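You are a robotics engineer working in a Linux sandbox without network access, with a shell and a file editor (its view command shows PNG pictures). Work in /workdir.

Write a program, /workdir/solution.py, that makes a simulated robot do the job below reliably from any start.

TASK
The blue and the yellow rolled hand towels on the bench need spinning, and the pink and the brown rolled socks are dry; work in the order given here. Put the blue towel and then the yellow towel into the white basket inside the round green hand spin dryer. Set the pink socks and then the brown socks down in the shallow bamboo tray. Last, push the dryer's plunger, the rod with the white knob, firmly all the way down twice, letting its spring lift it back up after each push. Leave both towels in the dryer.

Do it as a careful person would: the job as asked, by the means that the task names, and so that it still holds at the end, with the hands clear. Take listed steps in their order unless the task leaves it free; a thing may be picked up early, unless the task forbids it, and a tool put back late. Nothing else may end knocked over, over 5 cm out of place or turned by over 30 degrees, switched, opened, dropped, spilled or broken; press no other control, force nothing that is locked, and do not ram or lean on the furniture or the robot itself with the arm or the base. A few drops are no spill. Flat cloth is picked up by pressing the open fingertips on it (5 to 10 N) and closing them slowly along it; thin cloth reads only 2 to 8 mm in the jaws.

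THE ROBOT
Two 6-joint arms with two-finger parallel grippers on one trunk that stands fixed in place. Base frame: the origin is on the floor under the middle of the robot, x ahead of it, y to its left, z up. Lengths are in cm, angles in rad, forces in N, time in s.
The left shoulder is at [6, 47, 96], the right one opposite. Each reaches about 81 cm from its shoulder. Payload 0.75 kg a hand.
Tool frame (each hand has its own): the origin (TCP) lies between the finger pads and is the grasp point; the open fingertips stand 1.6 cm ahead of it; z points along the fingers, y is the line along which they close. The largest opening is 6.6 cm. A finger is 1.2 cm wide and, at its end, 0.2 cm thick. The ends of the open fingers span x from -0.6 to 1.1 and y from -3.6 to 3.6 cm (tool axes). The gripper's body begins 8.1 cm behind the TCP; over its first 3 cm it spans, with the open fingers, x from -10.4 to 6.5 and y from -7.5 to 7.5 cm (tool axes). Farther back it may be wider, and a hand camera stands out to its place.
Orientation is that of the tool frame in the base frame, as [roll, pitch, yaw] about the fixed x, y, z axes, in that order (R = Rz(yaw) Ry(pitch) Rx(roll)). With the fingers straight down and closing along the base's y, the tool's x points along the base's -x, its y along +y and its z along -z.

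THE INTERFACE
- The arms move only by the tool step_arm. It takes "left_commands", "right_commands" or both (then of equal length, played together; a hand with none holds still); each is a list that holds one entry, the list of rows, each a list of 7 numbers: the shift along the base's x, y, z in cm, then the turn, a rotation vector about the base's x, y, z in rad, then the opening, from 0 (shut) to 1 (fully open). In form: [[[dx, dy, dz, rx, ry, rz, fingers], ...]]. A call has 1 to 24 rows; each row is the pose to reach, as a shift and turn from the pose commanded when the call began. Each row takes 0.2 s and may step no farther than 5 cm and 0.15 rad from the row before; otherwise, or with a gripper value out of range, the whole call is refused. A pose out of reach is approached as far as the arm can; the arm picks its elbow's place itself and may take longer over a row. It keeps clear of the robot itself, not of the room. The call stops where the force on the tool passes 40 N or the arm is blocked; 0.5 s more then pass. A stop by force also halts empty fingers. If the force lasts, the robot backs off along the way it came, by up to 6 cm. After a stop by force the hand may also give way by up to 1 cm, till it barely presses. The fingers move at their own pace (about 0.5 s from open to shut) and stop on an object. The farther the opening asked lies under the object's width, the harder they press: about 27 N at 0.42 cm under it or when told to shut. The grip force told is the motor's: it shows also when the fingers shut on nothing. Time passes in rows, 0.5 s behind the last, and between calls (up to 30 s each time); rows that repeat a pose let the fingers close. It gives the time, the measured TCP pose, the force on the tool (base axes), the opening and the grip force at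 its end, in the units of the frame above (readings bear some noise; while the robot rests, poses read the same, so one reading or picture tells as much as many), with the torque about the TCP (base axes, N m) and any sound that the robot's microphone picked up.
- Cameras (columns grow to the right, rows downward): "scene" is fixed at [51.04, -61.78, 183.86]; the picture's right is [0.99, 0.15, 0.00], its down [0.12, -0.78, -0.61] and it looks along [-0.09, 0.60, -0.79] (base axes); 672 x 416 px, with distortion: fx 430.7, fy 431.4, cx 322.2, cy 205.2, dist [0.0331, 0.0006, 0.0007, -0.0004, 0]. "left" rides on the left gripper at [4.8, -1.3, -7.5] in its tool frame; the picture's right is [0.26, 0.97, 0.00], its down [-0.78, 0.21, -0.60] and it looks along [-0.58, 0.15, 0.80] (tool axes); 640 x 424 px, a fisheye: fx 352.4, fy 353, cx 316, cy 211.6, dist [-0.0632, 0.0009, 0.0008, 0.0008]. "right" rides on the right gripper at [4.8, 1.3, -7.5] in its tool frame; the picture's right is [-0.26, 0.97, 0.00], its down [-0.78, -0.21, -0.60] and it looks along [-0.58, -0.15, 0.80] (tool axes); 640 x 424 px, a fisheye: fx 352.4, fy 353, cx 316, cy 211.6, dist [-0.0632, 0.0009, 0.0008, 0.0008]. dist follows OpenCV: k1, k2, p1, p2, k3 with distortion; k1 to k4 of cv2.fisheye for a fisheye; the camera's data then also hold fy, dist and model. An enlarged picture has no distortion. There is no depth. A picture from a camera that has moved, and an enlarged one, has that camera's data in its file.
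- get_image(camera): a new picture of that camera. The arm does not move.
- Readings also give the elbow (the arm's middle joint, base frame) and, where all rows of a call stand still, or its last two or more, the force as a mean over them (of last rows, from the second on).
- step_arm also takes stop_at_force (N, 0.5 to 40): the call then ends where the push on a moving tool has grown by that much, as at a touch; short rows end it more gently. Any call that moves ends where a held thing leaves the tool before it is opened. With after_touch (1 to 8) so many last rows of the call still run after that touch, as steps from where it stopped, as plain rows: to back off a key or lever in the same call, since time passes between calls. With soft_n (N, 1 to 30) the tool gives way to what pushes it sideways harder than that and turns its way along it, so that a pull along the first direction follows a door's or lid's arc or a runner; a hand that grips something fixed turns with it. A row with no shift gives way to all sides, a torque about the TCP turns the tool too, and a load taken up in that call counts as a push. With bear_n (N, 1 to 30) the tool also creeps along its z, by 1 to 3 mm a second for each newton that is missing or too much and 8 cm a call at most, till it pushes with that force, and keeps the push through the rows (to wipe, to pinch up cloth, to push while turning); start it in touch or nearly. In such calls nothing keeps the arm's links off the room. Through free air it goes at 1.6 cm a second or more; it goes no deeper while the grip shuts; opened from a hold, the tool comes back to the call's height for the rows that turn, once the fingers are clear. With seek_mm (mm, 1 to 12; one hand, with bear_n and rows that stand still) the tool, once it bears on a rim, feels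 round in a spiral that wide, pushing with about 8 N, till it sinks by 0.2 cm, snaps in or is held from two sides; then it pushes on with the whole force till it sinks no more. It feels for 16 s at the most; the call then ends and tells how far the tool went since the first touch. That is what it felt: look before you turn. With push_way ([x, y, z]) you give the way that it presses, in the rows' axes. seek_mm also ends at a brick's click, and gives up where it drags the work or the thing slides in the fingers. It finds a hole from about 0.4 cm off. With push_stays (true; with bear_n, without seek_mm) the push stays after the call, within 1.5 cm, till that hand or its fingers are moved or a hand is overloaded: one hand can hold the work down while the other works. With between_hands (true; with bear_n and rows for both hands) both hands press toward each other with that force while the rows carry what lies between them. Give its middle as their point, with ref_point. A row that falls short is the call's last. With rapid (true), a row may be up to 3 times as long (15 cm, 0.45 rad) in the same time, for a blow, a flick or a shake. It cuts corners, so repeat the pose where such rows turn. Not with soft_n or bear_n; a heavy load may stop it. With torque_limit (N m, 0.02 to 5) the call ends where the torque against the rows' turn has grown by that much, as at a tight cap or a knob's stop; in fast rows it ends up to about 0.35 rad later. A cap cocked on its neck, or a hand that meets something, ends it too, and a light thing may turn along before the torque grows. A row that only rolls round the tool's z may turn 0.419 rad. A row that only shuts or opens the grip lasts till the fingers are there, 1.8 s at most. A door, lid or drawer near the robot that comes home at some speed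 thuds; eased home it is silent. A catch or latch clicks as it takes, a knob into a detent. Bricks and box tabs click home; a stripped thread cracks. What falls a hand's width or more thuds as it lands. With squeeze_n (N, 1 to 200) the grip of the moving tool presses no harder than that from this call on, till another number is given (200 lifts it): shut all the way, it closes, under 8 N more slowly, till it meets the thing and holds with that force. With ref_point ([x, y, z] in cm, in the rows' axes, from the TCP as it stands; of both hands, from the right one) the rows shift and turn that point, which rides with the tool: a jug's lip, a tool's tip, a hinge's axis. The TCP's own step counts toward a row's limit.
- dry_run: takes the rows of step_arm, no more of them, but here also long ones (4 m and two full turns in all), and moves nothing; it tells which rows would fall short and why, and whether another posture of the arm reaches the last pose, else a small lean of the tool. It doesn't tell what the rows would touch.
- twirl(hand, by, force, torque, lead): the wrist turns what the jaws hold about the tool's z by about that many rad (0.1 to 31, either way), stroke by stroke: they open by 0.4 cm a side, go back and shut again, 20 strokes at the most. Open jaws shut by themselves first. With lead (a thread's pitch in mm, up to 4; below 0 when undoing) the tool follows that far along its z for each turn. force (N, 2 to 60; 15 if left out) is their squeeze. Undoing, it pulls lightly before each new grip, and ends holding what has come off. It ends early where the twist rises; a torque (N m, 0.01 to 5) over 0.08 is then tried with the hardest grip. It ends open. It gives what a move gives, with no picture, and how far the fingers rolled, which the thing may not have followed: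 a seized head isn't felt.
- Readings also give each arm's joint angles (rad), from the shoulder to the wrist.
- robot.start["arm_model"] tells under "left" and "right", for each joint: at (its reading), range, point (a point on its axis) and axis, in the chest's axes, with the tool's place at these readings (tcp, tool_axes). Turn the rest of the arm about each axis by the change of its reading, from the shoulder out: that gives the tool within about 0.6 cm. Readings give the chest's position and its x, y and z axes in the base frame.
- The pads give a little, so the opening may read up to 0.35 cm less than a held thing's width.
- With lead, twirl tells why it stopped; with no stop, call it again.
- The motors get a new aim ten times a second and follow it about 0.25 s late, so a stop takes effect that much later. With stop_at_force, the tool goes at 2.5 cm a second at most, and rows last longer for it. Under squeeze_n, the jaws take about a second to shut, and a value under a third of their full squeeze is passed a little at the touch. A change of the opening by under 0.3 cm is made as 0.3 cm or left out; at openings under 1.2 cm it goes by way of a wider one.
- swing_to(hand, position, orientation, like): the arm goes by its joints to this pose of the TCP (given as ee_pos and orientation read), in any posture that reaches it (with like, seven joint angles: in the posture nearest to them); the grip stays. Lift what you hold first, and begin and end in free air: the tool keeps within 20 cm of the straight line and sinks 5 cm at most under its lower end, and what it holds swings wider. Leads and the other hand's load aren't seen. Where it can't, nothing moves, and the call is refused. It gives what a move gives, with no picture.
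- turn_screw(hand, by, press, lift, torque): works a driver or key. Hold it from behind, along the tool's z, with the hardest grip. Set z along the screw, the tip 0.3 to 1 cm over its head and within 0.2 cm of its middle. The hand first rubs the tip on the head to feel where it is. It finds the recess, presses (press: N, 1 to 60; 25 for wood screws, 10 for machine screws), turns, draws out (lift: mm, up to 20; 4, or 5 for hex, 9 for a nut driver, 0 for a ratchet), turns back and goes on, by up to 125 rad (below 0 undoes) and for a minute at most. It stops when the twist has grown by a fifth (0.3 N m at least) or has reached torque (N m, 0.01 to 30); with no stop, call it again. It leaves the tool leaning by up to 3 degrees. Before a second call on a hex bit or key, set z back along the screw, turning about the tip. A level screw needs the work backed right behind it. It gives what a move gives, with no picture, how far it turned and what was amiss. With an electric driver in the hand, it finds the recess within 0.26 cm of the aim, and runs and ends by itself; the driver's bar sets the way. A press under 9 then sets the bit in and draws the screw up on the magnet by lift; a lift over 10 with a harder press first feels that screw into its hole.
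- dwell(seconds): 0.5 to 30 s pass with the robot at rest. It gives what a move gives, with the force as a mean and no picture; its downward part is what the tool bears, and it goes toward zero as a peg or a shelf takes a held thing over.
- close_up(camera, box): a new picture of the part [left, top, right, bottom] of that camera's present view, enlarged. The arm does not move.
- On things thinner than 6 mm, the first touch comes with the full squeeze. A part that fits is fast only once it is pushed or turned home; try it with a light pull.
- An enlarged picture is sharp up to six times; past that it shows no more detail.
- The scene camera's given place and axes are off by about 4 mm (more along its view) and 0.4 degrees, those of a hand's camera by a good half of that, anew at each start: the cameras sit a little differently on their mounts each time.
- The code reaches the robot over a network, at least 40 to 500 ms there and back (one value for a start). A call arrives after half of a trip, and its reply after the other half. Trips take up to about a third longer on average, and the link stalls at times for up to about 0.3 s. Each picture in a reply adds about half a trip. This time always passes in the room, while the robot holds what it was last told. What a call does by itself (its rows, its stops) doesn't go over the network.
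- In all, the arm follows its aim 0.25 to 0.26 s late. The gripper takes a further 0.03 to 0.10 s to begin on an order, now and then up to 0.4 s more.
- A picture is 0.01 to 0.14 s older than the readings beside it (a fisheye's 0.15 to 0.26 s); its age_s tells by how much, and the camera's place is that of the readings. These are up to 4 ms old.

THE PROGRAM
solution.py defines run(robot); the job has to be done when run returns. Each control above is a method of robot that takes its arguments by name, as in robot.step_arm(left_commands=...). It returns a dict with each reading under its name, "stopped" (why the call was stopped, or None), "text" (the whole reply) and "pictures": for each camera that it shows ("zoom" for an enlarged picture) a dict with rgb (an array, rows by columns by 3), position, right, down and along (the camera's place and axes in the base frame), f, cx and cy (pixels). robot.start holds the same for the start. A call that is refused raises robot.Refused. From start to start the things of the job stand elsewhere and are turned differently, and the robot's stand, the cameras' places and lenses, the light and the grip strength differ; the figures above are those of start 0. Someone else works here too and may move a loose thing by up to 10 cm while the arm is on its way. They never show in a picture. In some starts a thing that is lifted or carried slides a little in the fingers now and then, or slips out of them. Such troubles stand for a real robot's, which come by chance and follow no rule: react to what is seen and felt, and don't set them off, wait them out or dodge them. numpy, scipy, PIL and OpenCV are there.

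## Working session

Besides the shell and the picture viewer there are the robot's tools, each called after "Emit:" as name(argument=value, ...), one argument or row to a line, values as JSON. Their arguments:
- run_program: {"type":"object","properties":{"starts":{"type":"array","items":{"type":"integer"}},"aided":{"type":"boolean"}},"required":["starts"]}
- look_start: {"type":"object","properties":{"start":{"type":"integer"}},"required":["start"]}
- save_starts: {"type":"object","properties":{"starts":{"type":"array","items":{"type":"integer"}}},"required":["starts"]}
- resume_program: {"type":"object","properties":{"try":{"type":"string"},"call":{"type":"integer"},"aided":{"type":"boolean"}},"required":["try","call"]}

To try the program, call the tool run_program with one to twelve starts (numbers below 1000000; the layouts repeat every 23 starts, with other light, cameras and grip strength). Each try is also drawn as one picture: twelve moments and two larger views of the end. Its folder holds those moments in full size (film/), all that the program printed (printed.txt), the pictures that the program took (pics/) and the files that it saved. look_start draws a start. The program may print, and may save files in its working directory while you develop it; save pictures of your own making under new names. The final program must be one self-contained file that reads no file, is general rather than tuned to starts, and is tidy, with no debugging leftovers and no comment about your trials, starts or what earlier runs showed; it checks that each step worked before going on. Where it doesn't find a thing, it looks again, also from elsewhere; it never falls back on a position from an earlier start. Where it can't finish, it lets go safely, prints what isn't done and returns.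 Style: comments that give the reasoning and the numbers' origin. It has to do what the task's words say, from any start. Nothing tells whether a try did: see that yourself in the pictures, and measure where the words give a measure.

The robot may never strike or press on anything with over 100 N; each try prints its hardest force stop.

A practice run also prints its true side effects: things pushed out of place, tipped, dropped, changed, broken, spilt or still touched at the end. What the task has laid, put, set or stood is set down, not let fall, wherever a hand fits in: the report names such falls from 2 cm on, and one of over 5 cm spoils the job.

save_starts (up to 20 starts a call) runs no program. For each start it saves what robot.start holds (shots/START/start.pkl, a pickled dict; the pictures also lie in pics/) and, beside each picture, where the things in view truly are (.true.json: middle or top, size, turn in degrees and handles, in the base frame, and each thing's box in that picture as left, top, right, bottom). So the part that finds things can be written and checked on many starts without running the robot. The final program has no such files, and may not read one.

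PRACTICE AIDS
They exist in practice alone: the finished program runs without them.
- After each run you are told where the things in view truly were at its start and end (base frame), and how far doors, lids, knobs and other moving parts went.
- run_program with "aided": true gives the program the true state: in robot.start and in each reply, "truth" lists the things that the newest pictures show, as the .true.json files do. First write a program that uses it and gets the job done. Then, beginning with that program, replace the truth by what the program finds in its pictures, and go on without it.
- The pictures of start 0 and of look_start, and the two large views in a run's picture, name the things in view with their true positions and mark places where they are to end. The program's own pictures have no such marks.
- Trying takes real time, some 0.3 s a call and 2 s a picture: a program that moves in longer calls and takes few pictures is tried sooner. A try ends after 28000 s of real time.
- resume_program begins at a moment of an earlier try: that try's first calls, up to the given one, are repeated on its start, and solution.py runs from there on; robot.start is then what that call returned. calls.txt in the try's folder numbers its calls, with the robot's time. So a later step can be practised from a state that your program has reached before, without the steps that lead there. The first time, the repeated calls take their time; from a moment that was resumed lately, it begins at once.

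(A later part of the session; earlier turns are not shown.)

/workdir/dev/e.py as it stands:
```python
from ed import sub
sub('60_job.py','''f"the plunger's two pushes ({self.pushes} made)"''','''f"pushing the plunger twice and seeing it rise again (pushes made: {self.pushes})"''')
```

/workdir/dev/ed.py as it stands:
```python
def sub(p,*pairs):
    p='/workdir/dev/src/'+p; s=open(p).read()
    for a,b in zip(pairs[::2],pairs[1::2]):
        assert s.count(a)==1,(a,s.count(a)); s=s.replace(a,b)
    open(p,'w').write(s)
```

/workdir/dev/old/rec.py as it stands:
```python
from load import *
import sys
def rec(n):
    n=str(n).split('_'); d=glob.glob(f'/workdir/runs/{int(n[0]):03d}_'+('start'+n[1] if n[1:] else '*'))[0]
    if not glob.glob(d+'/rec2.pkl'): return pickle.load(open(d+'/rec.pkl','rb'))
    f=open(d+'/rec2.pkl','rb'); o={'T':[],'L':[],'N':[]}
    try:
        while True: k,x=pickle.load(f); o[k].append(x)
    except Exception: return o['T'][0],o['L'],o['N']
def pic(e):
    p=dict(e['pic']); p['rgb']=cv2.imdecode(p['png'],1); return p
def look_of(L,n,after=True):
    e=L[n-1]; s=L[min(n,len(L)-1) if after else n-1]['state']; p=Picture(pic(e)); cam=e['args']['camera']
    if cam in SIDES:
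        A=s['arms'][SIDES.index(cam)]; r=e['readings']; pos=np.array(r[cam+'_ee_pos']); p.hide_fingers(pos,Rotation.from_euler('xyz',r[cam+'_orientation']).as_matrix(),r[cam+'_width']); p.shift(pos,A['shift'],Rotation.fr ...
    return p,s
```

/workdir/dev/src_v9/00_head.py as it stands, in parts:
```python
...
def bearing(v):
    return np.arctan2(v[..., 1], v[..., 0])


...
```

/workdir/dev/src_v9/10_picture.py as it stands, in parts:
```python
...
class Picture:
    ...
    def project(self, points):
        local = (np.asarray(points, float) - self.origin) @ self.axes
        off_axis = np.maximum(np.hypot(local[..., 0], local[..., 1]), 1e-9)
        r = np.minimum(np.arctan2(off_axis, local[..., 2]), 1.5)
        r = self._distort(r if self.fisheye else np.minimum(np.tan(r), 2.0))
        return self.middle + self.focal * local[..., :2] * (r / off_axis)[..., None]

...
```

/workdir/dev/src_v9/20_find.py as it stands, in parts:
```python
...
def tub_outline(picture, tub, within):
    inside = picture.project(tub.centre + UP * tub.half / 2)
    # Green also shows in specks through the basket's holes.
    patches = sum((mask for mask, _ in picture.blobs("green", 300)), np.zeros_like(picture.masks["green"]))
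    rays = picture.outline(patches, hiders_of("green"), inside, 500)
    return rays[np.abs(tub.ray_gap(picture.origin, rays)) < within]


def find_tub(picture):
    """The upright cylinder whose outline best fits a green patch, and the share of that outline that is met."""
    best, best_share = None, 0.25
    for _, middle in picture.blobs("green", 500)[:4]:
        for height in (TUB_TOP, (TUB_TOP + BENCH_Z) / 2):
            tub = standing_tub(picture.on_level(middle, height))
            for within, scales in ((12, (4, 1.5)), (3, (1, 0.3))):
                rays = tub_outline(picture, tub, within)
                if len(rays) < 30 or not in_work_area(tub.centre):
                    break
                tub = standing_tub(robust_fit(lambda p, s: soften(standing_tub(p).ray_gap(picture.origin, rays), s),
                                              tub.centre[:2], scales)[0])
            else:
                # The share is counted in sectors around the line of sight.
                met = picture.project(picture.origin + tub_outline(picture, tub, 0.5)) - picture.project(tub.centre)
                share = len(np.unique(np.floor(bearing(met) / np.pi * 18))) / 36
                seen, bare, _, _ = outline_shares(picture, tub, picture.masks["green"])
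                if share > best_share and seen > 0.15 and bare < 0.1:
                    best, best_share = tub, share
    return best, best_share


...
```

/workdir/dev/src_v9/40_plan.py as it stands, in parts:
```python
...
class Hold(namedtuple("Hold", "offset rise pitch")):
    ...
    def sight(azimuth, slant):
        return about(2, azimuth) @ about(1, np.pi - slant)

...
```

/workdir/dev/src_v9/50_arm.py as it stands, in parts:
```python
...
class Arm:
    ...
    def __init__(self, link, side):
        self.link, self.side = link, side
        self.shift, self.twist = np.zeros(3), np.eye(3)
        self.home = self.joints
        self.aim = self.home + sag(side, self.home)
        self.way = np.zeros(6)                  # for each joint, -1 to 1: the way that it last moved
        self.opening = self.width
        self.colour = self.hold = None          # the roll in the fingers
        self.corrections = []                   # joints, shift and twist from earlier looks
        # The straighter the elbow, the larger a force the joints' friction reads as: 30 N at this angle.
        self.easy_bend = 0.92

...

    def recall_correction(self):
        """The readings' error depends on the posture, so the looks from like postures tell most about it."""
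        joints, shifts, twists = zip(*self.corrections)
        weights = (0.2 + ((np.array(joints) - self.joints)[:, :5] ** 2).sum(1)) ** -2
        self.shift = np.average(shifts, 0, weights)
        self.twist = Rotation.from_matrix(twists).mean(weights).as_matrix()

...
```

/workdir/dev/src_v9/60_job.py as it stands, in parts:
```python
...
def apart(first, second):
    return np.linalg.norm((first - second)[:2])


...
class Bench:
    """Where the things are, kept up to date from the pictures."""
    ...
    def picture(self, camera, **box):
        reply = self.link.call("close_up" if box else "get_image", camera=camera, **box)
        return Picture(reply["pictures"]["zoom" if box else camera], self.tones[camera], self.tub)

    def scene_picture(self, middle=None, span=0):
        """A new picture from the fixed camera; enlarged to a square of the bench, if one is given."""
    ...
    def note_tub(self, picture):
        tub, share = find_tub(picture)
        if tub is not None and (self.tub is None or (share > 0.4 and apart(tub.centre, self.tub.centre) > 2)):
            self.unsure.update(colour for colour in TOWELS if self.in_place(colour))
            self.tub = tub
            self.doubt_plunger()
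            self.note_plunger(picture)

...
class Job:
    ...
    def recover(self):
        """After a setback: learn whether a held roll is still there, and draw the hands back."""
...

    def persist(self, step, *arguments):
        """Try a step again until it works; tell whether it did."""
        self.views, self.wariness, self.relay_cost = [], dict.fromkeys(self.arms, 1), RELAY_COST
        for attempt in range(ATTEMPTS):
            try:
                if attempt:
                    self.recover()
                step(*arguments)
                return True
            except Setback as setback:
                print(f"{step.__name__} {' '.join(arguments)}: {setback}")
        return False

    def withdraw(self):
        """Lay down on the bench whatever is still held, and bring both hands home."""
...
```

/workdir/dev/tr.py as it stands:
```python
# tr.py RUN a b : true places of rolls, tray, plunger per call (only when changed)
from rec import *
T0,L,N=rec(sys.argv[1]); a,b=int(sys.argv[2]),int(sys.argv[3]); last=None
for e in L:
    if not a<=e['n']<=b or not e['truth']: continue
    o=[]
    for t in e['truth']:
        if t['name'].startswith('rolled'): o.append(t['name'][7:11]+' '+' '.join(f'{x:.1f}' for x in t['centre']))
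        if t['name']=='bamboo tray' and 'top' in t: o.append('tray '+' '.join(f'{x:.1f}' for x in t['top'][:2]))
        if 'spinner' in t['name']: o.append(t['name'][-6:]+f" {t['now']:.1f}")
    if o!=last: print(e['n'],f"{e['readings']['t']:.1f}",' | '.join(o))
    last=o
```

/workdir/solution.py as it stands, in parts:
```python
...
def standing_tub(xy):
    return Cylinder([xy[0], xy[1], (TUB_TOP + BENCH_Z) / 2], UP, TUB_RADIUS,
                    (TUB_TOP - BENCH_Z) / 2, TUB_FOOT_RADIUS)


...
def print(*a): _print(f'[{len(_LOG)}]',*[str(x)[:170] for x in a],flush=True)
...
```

```bash
cd /workdir/dev; python3 - <<'E'
from ed import sub
sub('20_find.py','''def find_tub(picture):
''','''def outline_met(picture, tub):
    """The share of the tub's outline that the picture bears out, counted in sectors around the line of sight."""
    met = picture.project(picture.origin + tub_outline(picture, tub, 0.5)) - picture.project(tub.centre)
    return len(np.unique(np.floor(bearing(met) / np.pi * 18))) / 36


def find_tub(picture):
''','''                # The share is counted in sectors around the line of sight.
                met = picture.project(picture.origin + tub_outline(picture, tub, 0.5)) - picture.project(tub.centre)
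                share = len(np.unique(np.floor(bearing(met) / np.pi * 18))) / 36
''','''                share = outline_met(picture, tub)
''')
sub('60_job.py','''        tub, share = find_tub(picture)
        if tub is not None and (self.tub is None or (share > 0.4 and apart(tub.centre, self.tub.centre) > 2)):
''','''        """With its rim and foot hidden, the tub fits anywhere along the line of sight. So it counts as moved
        only if the new place accounts for more than its two sides (0.3 of the outline) beyond the known one."""
        tub, share = find_tub(picture)
        if tub is not None and (self.tub is None or (
                apart(tub.centre, self.tub.centre) > 2 and share > outline_met(picture, self.tub) + 0.3)):
''')
E
grep -n "def note_tub" -A12 src/*.py; head -50 ../runs/030_start207/calls.txt | tr '\n' ';'; python3 r.py 31_207 1 50 v | cut -c1-160
```

```text
src/60_job.py:108:    def note_tub(self, picture):
src/60_job.py-109-        """With its rim and foot hidden, the tub fits anywhere along the line of sight. So it counts as moved
src/60_job.py-110-        only if the new place accounts for more than its two sides (0.3 of the outline) beyond the known one."""
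src/60_job.py-111-        tub, share = find_tub(picture)
src/60_job.py-112-        if tub is not None and (self.tub is None or (
src/60_job.py-113-                apart(tub.centre, self.tub.centre) > 2 and share > outline_met(picture, self.tub) + 0.3)):
src/60_job.py-114-            self.unsure.update(colour for colour in TOWELS if self.in_place(colour))
src/60_job.py-115-            self.tub = tub
src/60_job.py-116-            self.doubt_plunger()
src/60_job.py-117-            self.note_plunger(picture)
src/60_job.py-118-
src/60_job.py-119-    def doubt_plunger(self):
src/60_job.py-120-        """Keep the plunger's bearing as a guess only, which the next good view overrules."""
1 0.2 s get_image;2 1.3 s close_up;3 2.2 s close_up;4 7.2 s step_arm;5 7.7 s get_image;6 15.1 s step_arm;7 15.5 s get_image;8 18.0 s step_arm;9 18.4 s get_image;10 20.7 s step_arm;11 23.5 s step_arm;12 24.7 s step_arm;13 25.8 s step_arm;14 27.8 s step_arm;15 32.7 s step_arm;16 33.1 s close_up;17 33.9 s get_image;18 37.6 s step_arm;19 39.3 s step_arm;20 40.6 s step_arm;21 42.4 s step_arm;22 45.7 s step_arm;23 50.4 s step_arm;24 50.8 s get_image;25 51.5 s close_up;26 52.7 s close_up;27 57.6 s step_arm;28 60.3 s step_arm;29 60.8 s get_image;30 65.2 s step_arm;31 65.6 s get_image;32 67.7 s step_arm;33 68.1 s get_image;34 70.3 s step_arm;35 73.4 s step_arm;36 75.5 s step_arm;37 80.0 s step_arm;38 80.4 s close_up;39 81.3 s get_image;40 83.1 s step_arm;41 84.9 s step_arm;42 86.3 s step_arm;43 88.2 s step_arm;44 88.5 s close_up;45 95.5 s step_arm;46 100.7 s step_arm;47 101.0 s get_image;48 103.5 s step_arm;49 103.9 s get_image;50 106.3 s step_arm;1 0s survey/pictures/scene_picture unsure=pi,ye,br,bl tray(65.20 30.40 1.57) tub(54.2 -14.8)
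2 0s survey/glance/scene_picture bl(42.4 12.2) ye(58.2 11.3) pi(51.7 23.5) br(51.1 31.8) unsure=ye
3 0s locate/glance/scene_picture
      plan_release c118.5 -5.45 5.48 2.01 -0.03 -0.92 0.07 pos 48.8 -9.3 92.8
      plan_release c1.7 -1.18 2.95 3.73 -0.31 -0.24 0.31 pos 53.1 -11.9 92.8
      plan_grasp c0.0 -0.00 0.00 -0.00 0.20 0.00 pos 42.4 12.2 87.3
      plan_grasp c0.0 -0.00 -0.00 0.01 0.20 0.00 pos 42.4 12.2 87.3
      plan_grasp c1.9 -0.16 -0.32 0.00 0.45 0.57 pos 42.4 12.2 87.6
      plan_grasp c1.4 -0.08 0.21 0.00 0.41 -0.64 pos 42.3 12.2 87.5
      plan_release c1.7 2.44 -2.09 -2.59 0.30 -0.28 -0.31 pos 56.6 -16.8 93.0
      plan_view c1.6  pos 43.9 -23.4 120.9
4 7s travel/travel_to/travel rx9 at 43.9 -23.5 120.6 w6.6 F -18 -7 -15
5 7s inspect/look/hand_picture r shift -0.6 0.9 0.0 twist -3.5 -2.6 1.3
      plan_release c121.3 -5.50 5.50 2.74 -0.00 -0.92 0.32 pos 48.7 -9.3 92.8
      plan_release c1.8 -2.08 2.25 -2.32 -0.29 -0.21 0.30 pos 52.2 -12.6 92.8
      plan_grasp c0.0 0.00 -0.00 -0.00 0.20 0.01 pos 42.4 12.2 87.3
      plan_grasp c0.0 0.00 0.00 -0.00 0.20 -0.00 pos 42.4 12.2 87.3
      plan_grasp c1.6 -0.15 -0.28 -0.00 0.41 0.53 pos 42.3 12.2 87.5
      plan_grasp c1.1 -0.04 0.18 -0.00 0.39 -0.61 pos 42.3 12.2 87.5
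      plan_release c1.6 2.49 -2.06 -2.54 0.31 -0.27 -0.31 pos 56.7 -16.8 93.0
6 15s travel/travel_to/travel rx18 at 41.5 6.5 95.4 w6.6 F 5 5 6
7 15s look_again/look/hand_picture r shift -0.8 0.8 0.0 twist -3.3 -3.8 2.4 bl(43.5 12.3) ye(59.4 10.1) unsure=
      plan_grasp c1.3 -0.04 0.19 0.00 0.39 -0.63 pos 43.5 12.3 87.5
8 18s deliver/pick/move_to rx4 at 42.5 9.6 91.1 w6.6 F -16 -21 -0
9 18s look_again/look/hand_picture r shift -0.8 0.8 0.0 twist -3.5 -3.7 2.4 bl(43.5 12.4)
      plan_grasp c1.2 -0.05 0.20 -0.00 0.39 -0.65 pos 43.5 12.4 87.5
10 21s close_on/settle_at/move_to rx4 at 43.4 12.3 87.5 w6.6 F -19 -24 2
11 24s pick/close_on/set_fingers rx1 at 43.5 12.5 87.5 w1.6 F -7 -8 3
12 26s pick/close_on/move_to rx6 at 41.3 6.4 94.8 w1.5 F 15 20 -2
      plan_release c1.8 -0.59 3.20 -2.65 -0.31 -0.28 0.30 pos 53.7 -11.7 93.0
13 31s travel/travel_to/travel rx12 at 53.0 -12.4 109.4 w1.5 F -22 -12 -10
14 31s put_down/glance/scene_picture
15 31s put_down/look/hand_picture r shift -0.8 0.1 0.0 twist -3.7 -3.0 2.7 br(52.3 31.6)
      plan_release c1.8 -0.63 3.22 -2.64 -0.31 -0.29 0.31 pos 53.7 -11.7 93.0
16 36s lay_down/travel_to/travel rx7 at 54.3 -12.7 97.2 w1.5 F 2 2 6
17 37s lay_down/settle_at/move_to rx4 at 53.5 -11.4 93.1 w1.4 F 6 2 7
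18 39s put_down/lay_down/set_fingers rx1 at 53.5 -11.4 93.0 w5.2 F -1 -0 5
19 40s put_down/lay_down/move_to rx5 at 54.4 -12.8 96.2 w5.2 F -3 0 -10
20 44s put_down/travel_to/travel rx6 at 52.8 -12.4 109.9 w5.2 F 14 8 2
      plan_view c1.1  pos 48.9 -19.2 113.1
21 47s travel/travel_to/travel rx14 at 49.1 -19.2 112.9 w6.6 F 24 10 10
22 47s inspect/look/hand_picture r shift -0.3 1.1 0.0 twist -4.1 -0.6 1.5 bl(52.2 -10.5) unsure=
23 47s locate/glance/scene_picture
      plan_release c179.3 -5.45 5.50 0.43 -0.60 0.46 0.02 pos 48.7 -9.2 92.8
      plan_release c0.7 1.13 -1.06 -2.44 0.16 -0.19 0.11 pos 55.3 -15.8 92.8
24 47s locate/glance/scene_picture
      plan_release c202.0 -1.82 5.50 -0.36 -0.60 0.87 0.59 pos 52.5 -9.2 92.8
      plan_release c0.7 1.10 -1.22 -2.55 0.17 -0.20 0.12 pos 55.3 -16.0 92.8
      plan_grasp c0.3 0.00 -0.00 0.21 0.20 -0.44 pos 59.3 10.2 87.3
      plan_grasp c0.4 -0.05 -0.12 -0.09 0.25 0.47 pos 59.4 10.2 87.4
      plan_grasp c166.1 0.45 -0.80 4.75 1.00 -0.70 pos 55.6 12.9 88.5
      plan_grasp c143.7 0.45 0.80 -4.19 1.00 0.59 pos 56.1 12.5 88.5
      plan_view c1.0  pos 46.1 22.5 109.8
25 55s travel/go_home/travel rx12 at 29.6 -45.8 115.8 w6.6 F 11 2 9
26 58s travel/travel_to/travel lx9 at 46.0 22.6 109.9 w6.6 F -21 10 -10
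27 58s inspect/look/hand_picture l shift -0.3 0.7 0.0 twist 4.0 1.9 -0.7 ye(58.9 11.1) pi(52.6 23.2) br(52.2 31.6)
      plan_release c193.1 -5.44 1.11 -1.09 0.60 0.91 -0.19 pos 48.7 -13.7 92.8
      plan_release c0.7 1.03 -1.10 -2.44 0.16 -0.18 0.41 pos 55.2 -15.9 92.8
      plan_grasp c0.2 0.00 -0.01 0.20 0.20 -0.35 pos 58.7 11.3 87.3
      plan_grasp c0.3 -0.04 -0.11 -0.08 0.23 0.38 pos 58.9 11.2 87.3
      plan_grasp c175.9 0.45 -0.80 4.75 1.00 -0.65 pos 55.1 13.9 88.5
      plan_grasp c159.0 0.45 0.80 -3.05 1.00 0.59 pos 56.5 12.9 88.5
28 62s travel/travel_to/travel lx8 at 56.2 13.1 94.8 w6.6 F -18 13 -2
29 62s look_again/look/hand_picture l shift -1.0 0.6 0.0 twist 4.1 1.9 -1.4 ye(58.9 11.3) pi(52.9 23.6)
      plan_grasp c0.2 -0.00 -0.01 0.22 0.20 -0.37 pos 58.8 11.4 87.3
30 65s deliver/pick/move_to lx3 at 57.5 12.2 91.8 w6.6 F -23 14 -2
31 65s look_again/look/hand_picture l shift -1.2 0.6 0.0 twist 4.5 2.1 -1.8 ye(59.2 11.3)
      plan_grasp c0.2 0.00 -0.01 0.20 0.20 -0.39 pos 59.0 11.4 87.3
32 68s close_on/settle_at/move_to lx5 at 59.2 11.5 87.4 w6.6 F -24 14 0
33 71s pick/close_on/set_fingers lx1 at 59.5 11.4 87.5 w1.5 F -0 0 3
34 73s pick/close_on/move_to lx6 at 56.2 13.7 94.2 w1.4 F 23 -15 -0
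      plan_release c178.8 -5.50 1.06 1.97 -0.60 -0.95 0.11 pos 48.6 -13.6 92.8
      plan_relay c0.5 -12.00 -0.06 -2.43 0.09 -0.40 0.96 -0.08 -0.00 0.50 pos 45.1 7.6 87.6
35 78s travel/travel_to/travel lx12 at 45.0 7.7 96.0 w1.4 F -16 23 -6
36 78s put_down/glance/scene_picture
37 78s put_down/look/hand_picture l shift -0.9 0.8 0.0 twist 3.0 2.1 -1.2
      plan_relay c0.5 -12.00 -0.07 -2.39 0.08 -0.40 0.95 -0.09 -0.00 0.51 pos 45.1 7.6 87.6
38 82s lay_down/travel_to/travel lx3 at 45.0 7.8 91.5 w1.4 F -16 20 -2
39 84s lay_down/settle_at/move_to lx4 at 45.0 7.6 87.7 w1.4 F 3 -4 6
40 85s put_down/lay_down/set_fingers lx1 at 44.9 7.6 87.4 w5.2 F 5 -6 5
41 87s put_down/lay_down/move_to lx5 at 44.7 7.7 91.2 w5.2 F -1 1 -8
42 87s locate/glance/scene_picture
      plan_release c196.9 2.96 5.50 2.38 0.60 -1.00 -0.46 pos 57.3 -9.2 92.8
      plan_release c0.7 1.16 -1.18 -2.50 0.17 -0.19 0.37 pos 55.4 -15.9 92.8
      plan_grasp c0.0 -0.00 0.07 -0.01 0.20 -0.00 pos 45.2 7.7 87.3
      plan_grasp c0.0 -0.00 -0.07 0.02 0.20 -0.00 pos 45.2 7.8 87.3
      plan_grasp c0.5 -0.01 0.09 0.00 0.26 -0.52 pos 45.2 7.7 87.4
      plan_grasp c0.5 -0.00 -0.09 0.00 0.25 0.50 pos 45.2 7.7 87.3
      plan_release c4.4 -1.45 -2.13 -2.46 0.05 0.04 0.60 pos 52.8 -16.9 92.8
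      plan_release c0.7 1.70 -0.98 -2.95 0.14 -0.31 0.17 pos 55.9 -15.7 92.9
43 94s travel/go_home/travel lx15 at 29.2 47.5 115.9 w5.2 F 10 -0 8
44 99s travel/travel_to/travel rx18 at 41.4 4.9 95.1 w6.6 F -13 -20 -2
45 99s look_again/look/hand_picture r shift -0.6 1.7 0.0 twist -4.5 -3.5 4.7 ye(45.3 7.2)
      plan_grasp c0.7 -0.02 0.15 -0.00 0.27 -0.48 pos 45.2 7.2 87.4
46 102s deliver/pick/move_to rx3 at 43.4 6.2 91.5 w6.6 F -16 -23 -3
47 102s look_again/look/hand_picture r shift -0.7 1.7 0.0 twist -4.5 -3.4 4.5 ye(45.3 7.3)
      plan_grasp c0.7 -0.03 0.15 0.00 0.27 -0.49 pos 45.3 7.3 87.4
48 104s close_on/settle_at/move_to rx4 at 45.3 7.3 87.4 w6.6 F -16 -24 -1
49 107s pick/close_on/set_fingers rx1 at 45.6 7.5 87.3 w1.4 F 1 3 3
50 109s pick/close_on/move_to rx6 at 41.4 4.7 95.0 w1.3 F 16 22 -1
      plan_release c0.6 1.68 -0.91 -2.94 0.13 -0.35 0.00 pos 55.9 -15.7 92.9
```

View /workdir/runs/030_start207/film.png

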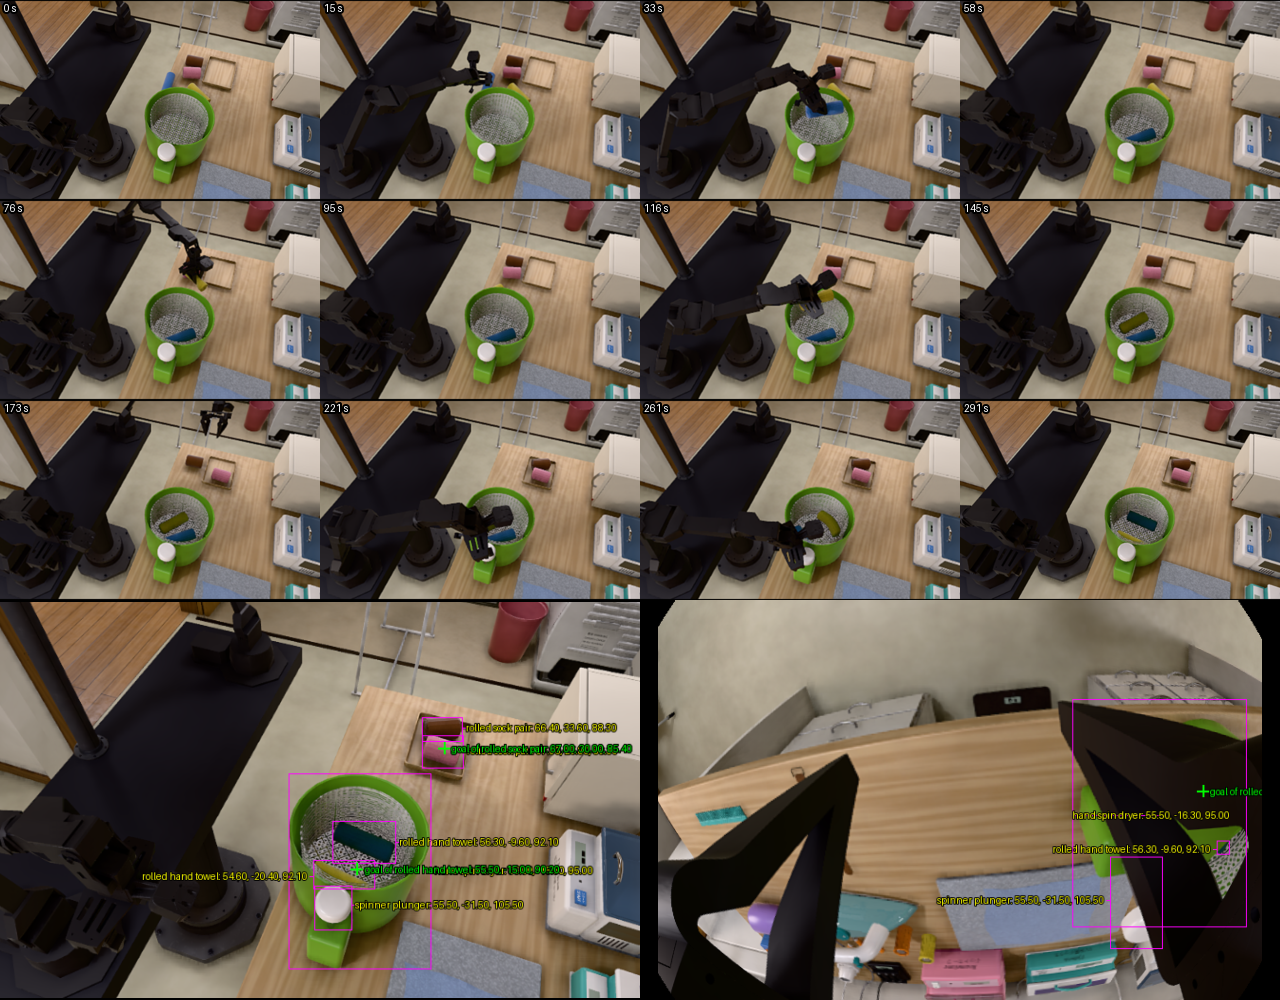

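```bash
cd /workdir/dev; python3 - <<'E'
from ed import sub
sub('50_arm.py','''        self.shift, self.twist = np.zeros(3), np.eye(3)
        self.home = self.joints
''','''        self.forget_corrections()
        self.home = self.joints
''','''        self.corrections = []                   # joints, shift and twist from earlier looks
''','','''    def recall_correction(self):
''','''    def forget_corrections(self):
        self.shift, self.twist = np.zeros(3), np.eye(3)
        self.corrections = []                   # joints, shift and twist from earlier looks

    def recall_correction(self):
''')
sub('60_job.py','''    def persist(self, step, *arguments):
''','''    def start_afresh(self):
        """Setbacks that keep coming point to a wrong measurement. So the hands are emptied
        and drawn out of the scene camera's way, and the tub and the hands' errors are measured anew."""
        self.withdraw()
        self.bench.note_tub(self.bench.scene_picture())
        for arm in self.arms:
            arm.forget_corrections()

    def persist(self, step, *arguments):
''','''                    self.recover()
                step(*arguments)
''','''                    self.recover()
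                if attempt % 3 == 2 and step in (self.deliver, self.pump):
                    self.start_afresh()
                step(*arguments)
''')
E
./build.sh dev; cat >> ../solution.py <<'E'
# injection: a wrong tub place that the glances never correct
_inj=[0]; _pick=Job.pick; _nt=Bench.note_tub
def _p(self,colour,arm,grasp):
    _pick(self,colour,arm,grasp)
    if colour=='yellow' and not _inj[0]:
        _inj[0]=1; self.bench.tub=standing_tub(self.bench.tub.centre+[-0.5,-5,0]); print('INJECT')
Job.pick=_p
def _n(self,p):
    if self.tub is None or p is self.overview: _nt(self,p)
Bench.note_tub=_n
E
```

```text
1857 ../solution.py
```

Emit:
run_program(
  starts=[204,202,205],
  aided=true,
)

```text
start 204: the program ran to its end; ended at 209 s after 120 calls; force stops 5, the hardest at 52 N; side effects: none; picture: runs/032_start204/film.png
truly, at the start (base frame, cm): rolled hand towel middle [40.0, -13.0, 87.1], turned -90.0 degrees; hand spin dryer middle [43.4, -41.0, 95.0], turned 91.0 degrees; rolled hand towel middle [68.7, -14.6, 87.1], turned -2.0 degrees; rolled sock pair middle [37.7, -1.6, 87.7], turned 70.0 degrees; bamboo tray top [57.0, 10.0, 85.4], turned -90.0 degrees; rolled sock pair middle [44.8, 22.5, 87.7], turned -173.0 degrees; spinner plunger middle [43.2, -25.8, 105.5], slid to -0.0 (shut 0.0, open 7.0); hand spinner basket middle [43.4, -42.3, 94.7], turned to -0.0 degrees (shut 0.0, open 360.0)
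truly, at the end (base frame, cm): rolled hand towel middle [49.3, -41.8, 92.1]; hand spin dryer middle [43.8, -41.4, 95.0], turned 91.0 degrees; rolled hand towel middle [50.2, -16.7, 87.2]; rolled sock pair middle [37.7, -1.6, 87.7], turned 70.0 degrees; bamboo tray top [57.0, 10.0, 85.4], turned -90.0 degrees; rolled sock pair middle [44.8, 22.5, 87.7], turned -173.0 degrees; spinner plunger middle [43.6, -26.3, 105.5], slid to -0.0 (shut 0.0, open 7.0); hand spinner basket middle [43.8, -42.8, 94.7], turned to 4891.7 degrees (shut 0.0, open 360.0)
truly, parts that move: spinner plunger slides from 0 (shut) to 70 (open) mm: -0 at the start, -0 to -0 on the way, -0 at the end; hand spinner basket turns from 0 (shut) to 360 (open) degrees: -0 at the start, -22.9 to 4891.7 on the way, 4891.7 at the end; hot towel cabinet switch turns from -10 (shut) to 10 (open) degrees: -10 at the start, -10 to -10 on the way, -10 at the end; hot towel cabinet door turns from 0 (shut) to 100 (open) degrees: 0 at the start, 0 to 0 on the way, 0 at the end; ultrasonic cleaner start button slides from 0 (shut) to 3 (open) mm: -0 at the start, -0 to -0 on the way, -0 at the end; ultrasonic cleaner lid turns from 0 (shut) to 105 (open) degrees: -0 at the start, -0 to -0 on the way, -0 at the end
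[9] deliver blue: the blue roll lies otherwise than planned
[66] INJECT
[72] deliver yellow: stopped in row 5 (right hand): the force on the tool passed its limit at 45 N (the readings are from after the stop); the commanded pose is now the measur
[81] deliver yellow: stopped in row 2 (right hand): the force on the tool passed its limit at 44 N (the readings are from after the stop); the commanded pose is now the measur
[88] deliver yellow: stopped in row 2 (right hand): the force on the tool passed its limit at 40 N (the readings are from after the stop); the commanded pose is now the measur
[98] deliver yellow: stopped in row 2 (right hand): the force on the tool passed its limit at 41 N (the readings are from after the stop); the commanded pose is now the measur
[106] deliver yellow: stopped in row 4 (right hand): the force on the tool passed its limit at 52 N (the readings are from after the stop); the commanded pose is now the measur
[117] deliver yellow: no hand reaches the yellow roll's place
[120] deliver yellow: no hand reaches the yellow roll's place
[120] Not done: putting the yellow roll away, and all that follows it.

start 202: the program ran to its end; ended at 349 s after 175 calls; force stops 4, the hardest at 45 N; side effects: none; picture: runs/032_start202/film.png
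truly, at the start (base frame, cm): rolled hand towel middle [38.7, 11.5, 87.1], turned -173.0 degrees; hand spin dryer middle [45.5, -16.3, 95.0], turned -90.0 degrees; rolled hand towel middle [49.6, 11.1, 87.1], turned -78.0 degrees; rolled sock pair middle [44.5, 26.4, 87.7], turned 7.0 degrees; bamboo tray top [57.0, 30.0, 85.4], turned -90.0 degrees; rolled sock pair middle [35.6, 38.0, 87.7], turned -17.0 degrees; spinner plunger middle [45.5, -31.5, 105.5], slid to -0.0 (shut 0.0, open 7.0); hand spinner basket middle [45.5, -15.0, 94.7], turned to -0.0 degrees (shut 0.0, open 360.0); bamboo tray middle [57.0, 30.0, 85.9], turned -90.0 degrees; wristwatch middle [45.0, -75.0, 85.5], turned 0.0 degrees
truly, at the end (base frame, cm): rolled hand towel middle [44.3, -21.3, 92.1]; hand spin dryer middle [44.6, -17.1, 95.0], turned -90.0 degrees; rolled hand towel middle [45.0, -10.3, 92.1]; rolled sock pair middle [56.7, 36.2, 88.3]; bamboo tray top [57.0, 30.0, 85.4], turned -90.0 degrees; rolled sock pair middle [56.8, 27.2, 88.3]; spinner plunger middle [44.7, -32.3, 105.5], slid to -0.0 (shut 0.0, open 7.0); hand spinner basket middle [44.6, -15.8, 94.7], turned to 39919.0 degrees (shut 0.0, open 360.0); bamboo tray middle [57.0, 30.0, 85.9], turned -90.0 degrees; wristwatch middle [45.0, -75.0, 85.5], turned 0.0 degrees
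truly, parts that move: spinner plunger slides from 0 (shut) to 70 (open) mm: -0 at the start, -0 to 70 on the way, -0 at the end; hand spinner basket turns from 0 (shut) to 360 (open) degrees: -0 at the start, -40.9 to 39919 on the way, 39919 at the end; ultrasonic cleaner start button slides from 0 (shut) to 3 (open) mm: -0 at the start, -0 to -0 on the way, -0 at the end; hot towel cabinet door turns from 0 (shut) to 100 (open) degrees: 0 at the start, 0 to 0 on the way, 0 at the end; hot towel cabinet switch turns from -10 (shut) to 10 (open) degrees: -10 at the start, -10 to -10 on the way, -10 at the end
[35] INJECT
[58] deliver yellow: stopped in row 3 (right hand): the force on the tool passed its limit at 40 N (the readings are from after the stop); the commanded pose is now the measur
[68] deliver yellow: stopped in row 2 (right hand): the force on the tool passed its limit at 45 N (the readings are from after the stop); the commanded pose is now the measur
[175] Done.

start 205: the program ran to its end; ended at 236 s after 137 calls; force stops 4, the hardest at 41 N; side effects: none; picture: runs/032_start205/film.png
truly, at the start (base frame, cm): rolled hand towel middle [26.6, 24.7, 87.1], turned -99.0 degrees; hand spin dryer middle [32.2, -6.6, 95.0], turned 86.0 degrees; rolled hand towel middle [59.6, 17.0, 87.1], turned 107.0 degrees; rolled sock pair middle [26.5, 32.6, 87.7], turned 96.0 degrees; bamboo tray top [47.0, 40.0, 85.4], turned -90.0 degrees; rolled sock pair middle [33.1, 42.9, 87.7], turned -72.0 degrees; spinner plunger middle [33.1, 8.6, 105.5], slid to -0.0 (shut 0.0, open 7.0); wristwatch middle [35.0, -65.0, 85.5], turned 0.0 degrees; iron heat dial middle [56.0, -69.5, 92.9], turned to 0.0 degrees (shut 0.0, open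 270.0); bamboo tray middle [47.0, 40.0, 85.9], turned -90.0 degrees; hand spinner basket middle [32.1, -7.9, 94.7], turned to -0.0 degrees (shut 0.0, open 360.0); iron middle [56.0, -68.0, 92.6], turned -90.0 degrees
truly, at the end (base frame, cm): rolled hand towel middle [30.6, -3.1, 92.1]; hand spin dryer middle [32.0, -6.9, 95.0], turned 86.0 degrees; rolled hand towel middle [32.2, -13.8, 92.1]; rolled sock pair middle [47.8, 32.9, 88.3]; rolled sock pair middle [47.8, 39.9, 88.3]; spinner plunger middle [33.0, 8.2, 105.5], slid to -0.0 (shut 0.0, open 7.0); wristwatch middle [35.0, -65.0, 85.5], turned 0.0 degrees; iron heat dial middle [56.0, -69.5, 92.9], turned to 0.0 degrees (shut 0.0, open 270.0); bamboo tray middle [47.0, 39.9, 85.9], turned -90.0 degrees; hand spinner basket middle [31.9, -8.2, 94.7], turned to 40797.1 degrees (shut 0.0, open 360.0); iron middle [56.0, -68.0, 92.6], turned -90.0 degrees
truly, parts that move: spinner plunger slides from 0 (shut) to 70 (open) mm: -0 at the start, -0 to 69 on the way, -0 at the end; iron heat dial turns from 0 (shut) to 270 (open) degrees: 0 at the start, 0 to 0 on the way, 0 at the end; hand spinner basket turns from 0 (shut) to 360 (open) degrees: -0 at the start, -0 to 40797.1 on the way, 40797.1 at the end; hot towel cabinet door turns from 0 (shut) to 100 (open) degrees: 0 at the start, 0 to 0 on the way, 0 at the end; ultrasonic cleaner start button slides from 0 (shut) to 3 (open) mm: -0 at the start, -0 to -0 on the way, -0 at the end; hot towel cabinet switch turns from -10 (shut) to 10 (open) degrees: -10 at the start, -10 to -10 on the way, -10 at the end; ultrasonic cleaner lid turns from 0 (shut) to 105 (open) degrees: -0 at the start, -0 to -0 on the way, -0 at the end
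[31] INJECT
[37] deliver yellow: stopped in row 6 (left hand): the force on the tool passed its limit at 40 N (the readings are from after the stop); the commanded pose is now the measure
[50] deliver yellow: stopped in row 7 (left hand): the force on the tool passed its limit at 40 N (the readings are from after the stop); the commanded pose is now the measure
[137] Done.
```

```bash
cd /workdir/dev; python3 r.py 32_204 64 120 v | cut -c1-170; python3 tr.py 32_204 64 120 | cut -c1-200 | tail -30
```

```text
64 103s close_on/settle_at/move_to rx4 at 52.9 -11.7 87.8 w6.6 F 2 4 6
65 106s pick/close_on/set_fingers rx1 at 52.9 -11.8 87.6 w1.4 F 6 6 6
66 108s pick/close_on/move_to rx6 at 50.3 -9.9 95.2 w1.3 F 1 -1 -9
      plan_release c1.4 2.25 -1.18 0.88 -0.22 -0.12 0.07 pos 44.7 -46.7 93.2
67 113s travel/travel_to/travel rx15 at 53.7 -26.4 108.1 w1.3 F 22 11 10
68 116s travel/travel_to/travel rx14 at 44.6 -46.8 109.9 w1.2 F 16 2 5
69 116s put_down/glance/scene_picture
70 116s put_down/look/hand_picture r shift -0.5 1.9 0.0 twist -1.1 0.3 0.5 bl(39.4 -39.8)
      plan_release c1.5 2.25 -1.41 0.78 -0.23 -0.12 0.09 pos 44.7 -46.9 93.2
71 120s lay_down/travel_to/travel rx8 at 44.2 -46.0 97.1 w1.2 F 17 2 1
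72 122s lay_down/settle_at/move_to rx5 at 44.7 -46.8 95.3 w1.2 F -5 1 -0 STOP
73 123s _run_code/recover/set_fingers lx1 at 30.0 47.1 115.8 w6.6 F -0 -0 -0
74 124s _run_code/recover/set_fingers rx1 at 44.7 -46.8 95.3 w1.2 F -5 1 -1
75 125s _run_code/recover/move_to rx5 at 44.9 -46.5 100.7 w1.2 F 1 2 -9
      plan_release c1.4 2.05 -1.87 0.70 -0.25 -0.14 -0.36 pos 44.5 -47.4 93.2
76 128s travel/travel_to/travel rx5 at 44.7 -47.7 110.1 w1.2 F 3 -0 -6
77 128s put_down/glance/scene_picture
78 128s put_down/look/hand_picture r shift -0.8 1.8 0.0 twist -0.9 0.7 1.0 bl(39.8 -38.7)
      plan_release c1.3 1.69 -1.65 0.79 -0.22 -0.16 -0.34 pos 44.1 -47.2 93.2
79 132s lay_down/travel_to/travel rx9 at 43.4 -46.4 97.5 w1.2 F 16 3 2
80 134s lay_down/settle_at/move_to rx5 at 44.2 -47.0 94.9 w1.2 F 2 9 33
81 135s lay_down/settle_at/move_to rx2 at 44.2 -46.8 94.9 w1.2 F -1 0 1 STOP
82 136s _run_code/recover/set_fingers lx1 at 30.0 47.1 115.8 w6.6 F -0 -0 0
83 137s _run_code/recover/set_fingers rx1 at 44.2 -46.8 94.9 w1.2 F -1 1 1
84 138s _run_code/recover/move_to rx5 at 44.3 -46.8 100.4 w1.2 F 2 2 -9
      plan_release c0.0 -0.02 0.03 -0.68 -0.00 0.16 -0.05 pos 49.5 -14.9 88.0
85 144s lay_down/travel_to/travel rx21 at 53.0 -37.0 112.8 w1.2 F -16 -5 -10
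86 149s lay_down/travel_to/travel rx21 at 49.6 -15.0 92.7 w1.2 F 2 2 3
87 151s lay_down/settle_at/move_to rx4 at 49.6 -14.7 89.6 w1.2 F 11 10 24
88 152s lay_down/settle_at/move_to rx2 at 49.6 -14.5 89.7 w1.2 F 3 3 2 STOP
89 153s _run_code/recover/set_fingers lx1 at 30.0 47.1 115.8 w6.6 F -0 -0 0
90 154s _run_code/recover/set_fingers rx1 at 49.6 -14.5 89.7 w1.2 F 5 4 3
91 155s _run_code/recover/move_to rx5 at 48.9 -13.8 95.3 w1.2 F -0 -0 -8
      plan_release c0.8 0.21 -0.50 0.74 -0.06 -0.17 -0.17 pos 42.7 -46.1 93.2
92 161s travel/travel_to/travel rx19 at 48.7 -36.6 114.4 w1.2 F 20 6 8
93 165s travel/travel_to/travel rx19 at 43.0 -46.1 111.3 w1.2 F 20 1 10
94 165s put_down/glance/scene_picture
95 165s put_down/look/hand_picture r shift -1.4 3.0 0.0 twist 0.6 1.3 0.4 bl(38.4 -40.1)
      plan_release c4.0 2.13 -1.40 0.62 -0.19 -0.08 -0.10 pos 44.6 -46.9 93.2
96 169s lay_down/travel_to/travel rx8 at 43.8 -46.0 97.9 w1.2 F 2 0 7
97 170s lay_down/settle_at/move_to rx4 at 45.3 -46.7 96.0 w1.2 F -3 9 37
98 171s lay_down/settle_at/move_to rx3 at 45.3 -46.7 96.1 w1.2 F -2 1 0 STOP
99 172s _run_code/recover/set_fingers lx1 at 30.0 47.1 115.8 w6.6 F 0 -1 1
100 173s _run_code/recover/set_fingers rx1 at 45.4 -46.6 96.1 w1.2 F -2 0 0
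101 174s _run_code/recover/move_to rx5 at 44.8 -45.6 101.5 w1.2 F 1 -1 -9
      plan_release c1.8 2.34 -1.88 0.55 -0.24 -0.08 0.11 pos 44.8 -47.4 93.2
102 177s travel/travel_to/travel rx4 at 44.8 -47.4 110.1 w1.1 F -15 1 -10
103 177s put_down/glance/scene_picture
104 177s put_down/look/hand_picture r shift -0.7 2.0 0.0 twist -0.9 0.5 0.6 bl(40.3 -43.5)
      plan_release c14.1 1.87 -4.84 0.39 -0.31 -0.06 0.16 pos 44.3 -50.3 93.2
105 181s lay_down/travel_to/travel rx9 at 44.0 -48.8 97.3 w1.1 F -1 4 9
106 183s lay_down/settle_at/move_to rx4 at 44.3 -48.8 96.2 w1.1 F -2 2 2 STOP
107 184s _run_code/recover/set_fingers lx1 at 30.0 47.1 115.8 w6.6 F 0 0 -0
108 184s _run_code/recover/set_fingers rx1 at 44.3 -48.7 96.2 w1.1 F -8 1 -1
109 186s _run_code/recover/move_to rx5 at 43.9 -47.3 101.4 w1.1 F 1 -0 -10
      plan_release c0.0 -0.01 0.01 -0.97 0.00 0.16 0.12 pos 49.5 -14.9 88.0
110 192s lay_down/travel_to/travel rx22 at 48.2 -37.7 115.2 w1.1 F -17 -6 -13
111 197s lay_down/travel_to/travel rx21 at 49.6 -15.2 92.7 w1.1 F 4 3 6
112 198s lay_down/settle_at/move_to rx4 at 49.6 -14.8 88.3 w1.1 F 4 0 7
113 200s withdraw/lay_down/set_fingers rx1 at 49.7 -14.9 88.1 w5.2 F 11 9 3
114 201s withdraw/lay_down/move_to rx5 at 49.2 -14.8 91.5 w5.2 F 0 -1 -8
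115 206s withdraw/go_home/travel rx19 at 29.3 -45.1 116.7 w5.2 F 12 0 8
116 206s _run_code/start_afresh/scene_picture unsure=bl tub(43.4 -41.1)
117 206s locate/glance/scene_picture
      plan_release c513.6 -5.47 5.49 2.17 0.44 -1.00 0.56 pos 38.0 -35.5 92.8
      plan_release c61.4 -0.67 -2.68 2.74 0.32 -0.25 -0.16 pos 42.8 -43.7 92.8
118 208s _run_code/recover/set_fingers lx1 at 30.0 47.1 115.8 w6.6 F -1 -0 0
119 209s _run_code/recover/set_fingers rx1 at 29.9 -47.3 116.6 w5.2 F 10 0 6
120 209s locate/glance/scene_picture
      plan_release c528.9 -5.50 5.50 2.15 0.49 -1.00 -0.05 pos 38.0 -35.5 92.8
      plan_release c61.3 -0.58 -2.67 2.75 0.30 -0.23 -0.14 pos 42.9 -43.7 92.8
81 135.2 hand 40.6 -40.6 92.1 | hand 44.9 -48.5 94.6 | sock 37.7 -1.6 87.7 | tray 57.0 10.0 | sock 44.8 22.5 87.7 | lunger -0.0 | basket -17.6
84 138.3 hand 40.6 -40.6 92.1 | hand 44.9 -48.4 99.5 | sock 37.7 -1.6 87.7 | tray 57.0 10.0 | sock 44.8 22.5 87.7 | lunger -0.0 | basket -17.8
85 144.4 hand 40.2 -43.2 92.1 | hand 54.2 -38.9 112.3 | sock 37.7 -1.6 87.7 | tray 57.0 10.0 | sock 44.8 22.5 87.7 | lunger -0.0 | basket 27.3
86 149.3 hand 40.2 -43.2 92.1 | hand 50.4 -16.5 92.0 | sock 37.7 -1.6 87.7 | tray 57.0 10.0 | sock 44.8 22.5 87.7 | lunger -0.0 | basket 27.3
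87 150.7 hand 40.2 -43.2 92.1 | hand 50.3 -16.2 89.0 | sock 37.7 -1.6 87.7 | tray 57.0 10.0 | sock 44.8 22.5 87.7 | lunger -0.0 | basket 27.3
88 151.9 hand 40.2 -43.2 92.1 | hand 50.4 -16.0 89.1 | sock 37.7 -1.6 87.7 | tray 57.0 10.0 | sock 44.8 22.5 87.7 | lunger -0.0 | basket 27.3
89 152.7 hand 40.2 -43.2 92.1 | hand 50.4 -16.1 89.1 | sock 37.7 -1.6 87.7 | tray 57.0 10.0 | sock 44.8 22.5 87.7 | lunger -0.0 | basket 27.3
91 155.1 hand 40.2 -43.2 92.1 | hand 49.7 -15.5 94.5 | sock 37.7 -1.6 87.7 | tray 57.0 10.0 | sock 44.8 22.5 87.7 | lunger -0.0 | basket 27.3
92 160.6 hand 40.2 -43.3 92.1 | hand 49.8 -38.6 113.8 | sock 37.7 -1.6 87.7 | tray 57.0 10.0 | sock 44.8 22.5 87.7 | lunger -0.0 | basket 27.2
93 165.0 hand 40.2 -43.3 92.1 | hand 43.5 -48.1 110.5 | sock 37.7 -1.6 87.7 | tray 57.0 10.0 | sock 44.8 22.5 87.7 | lunger -0.0 | basket 27.2
94 165.0 hand 40.2 -43.3 92.1 | hand 43.4 -48.1 110.5 | sock 37.7 -1.6 87.7 | tray 57.0 10.0 | sock 44.8 22.5 87.7 | lunger -0.0 | basket 27.2
96 168.9 hand 40.5 -44.0 92.1 | hand 45.0 -48.8 97.4 | sock 37.7 -1.6 87.7 | tray 57.0 10.0 | sock 44.8 22.5 87.7 | lunger -0.0 | basket 40.4
97 170.3 hand 40.9 -45.1 92.1 | hand 46.3 -49.2 95.6 | sock 37.7 -1.6 87.7 | tray 57.0 10.0 | sock 44.8 22.5 87.7 | lunger -0.0 | basket 48.6
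98 171.3 hand 41.0 -45.2 92.1 | hand 46.4 -49.2 95.5 | sock 37.7 -1.6 87.7 | tray 57.0 10.0 | sock 44.8 22.5 87.7 | lunger -0.0 | basket 50.1
100 172.8 hand 41.0 -45.2 92.1 | hand 46.4 -49.2 95.5 | sock 37.7 -1.6 87.7 | tray 57.0 10.0 | sock 44.8 22.5 87.7 | lunger -0.0 | basket 50.2
101 174.4 hand 41.4 -45.3 92.1 | hand 46.1 -48.7 100.7 | sock 37.7 -1.6 87.7 | tray 57.0 10.0 | sock 44.8 22.5 87.7 | lunger -0.0 | basket 55.5
102 176.9 hand 41.5 -45.4 92.1 | hand 46.1 -50.5 109.1 | sock 37.7 -1.6 87.7 | tray 57.0 10.0 | sock 44.8 22.5 87.7 | lunger -0.0 | basket 58.9
103 176.9 hand 41.6 -45.5 92.1 | hand 46.1 -50.6 109.1 | sock 37.7 -1.6 87.7 | tray 57.0 10.0 | sock 44.8 22.5 87.7 | lunger -0.0 | basket 59.6
104 176.9 hand 41.6 -45.5 92.1 | hand 46.1 -50.5 109.1 | sock 37.7 -1.6 87.7 | tray 57.0 10.0 | sock 44.8 22.5 87.7 | lunger -0.0 | basket 60.0
105 181.4 hand 42.1 -45.8 92.1 | hand 44.4 -50.1 96.5 | sock 37.7 -1.6 87.7 | tray 57.0 10.0 | sock 44.8 22.5 87.7 | lunger -0.0 | basket 69.3
106 182.8 hand 42.2 -45.9 92.1 | hand 44.8 -50.0 95.4 | sock 37.7 -1.6 87.7 | tray 57.0 10.0 | sock 44.8 22.5 87.7 | lunger -0.0 | basket 71.3
107 183.6 hand 42.2 -45.9 92.1 | hand 44.8 -50.0 95.4 | sock 37.7 -1.6 87.7 | tray 57.0 10.0 | sock 44.8 22.5 87.7 | lunger -0.0 | basket 71.4
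108 184.4 hand 42.2 -45.9 92.1 | hand 44.8 -50.0 95.4 | sock 37.7 -1.6 87.7 | tray 57.0 10.0 | sock 44.8 22.5 87.7 | lunger -0.0 | basket 71.5
109 186.0 hand 42.4 -46.0 92.1 | hand 44.4 -49.3 100.3 | sock 37.7 -1.6 87.7 | tray 57.0 10.0 | sock 44.8 22.5 87.7 | lunger -0.0 | basket 75.5
110 192.0 hand 44.8 -46.1 92.1 | hand 49.2 -40.0 114.2 | sock 37.7 -1.6 87.7 | tray 57.0 10.0 | sock 44.8 22.5 87.7 | lunger -0.0 | basket 116.4
111 196.8 hand 37.9 -40.4 92.1 | hand 50.4 -17.0 91.5 | sock 37.7 -1.6 87.7 | tray 57.0 10.0 | sock 44.8 22.5 87.7 | lunger -0.0 | basket 1468.9
112 198.2 hand 42.1 -48.0 92.1 | hand 50.3 -16.6 87.6 | sock 37.7 -1.6 87.7 | tray 57.0 10.0 | sock 44.8 22.5 87.7 | lunger -0.0 | basket 2987.5
113 199.7 hand 38.4 -42.2 92.1 | hand 50.3 -16.7 87.2 | sock 37.7 -1.6 87.7 | tray 57.0 10.0 | sock 44.8 22.5 87.7 | lunger -0.0 | basket 3979.1
114 201.2 hand 47.3 -38.4 92.1 | hand 50.2 -16.7 87.2 | sock 37.7 -1.6 87.7 | tray 57.0 10.0 | sock 44.8 22.5 87.7 | lunger -0.0 | basket 4573.0
115 206.5 hand 49.3 -41.8 92.1 | hand 50.2 -16.7 87.2 | sock 37.7 -1.6 87.7 | tray 57.0 10.0 | sock 44.8 22.5 87.7 | lunger -0.0 | basket 4891.7
```

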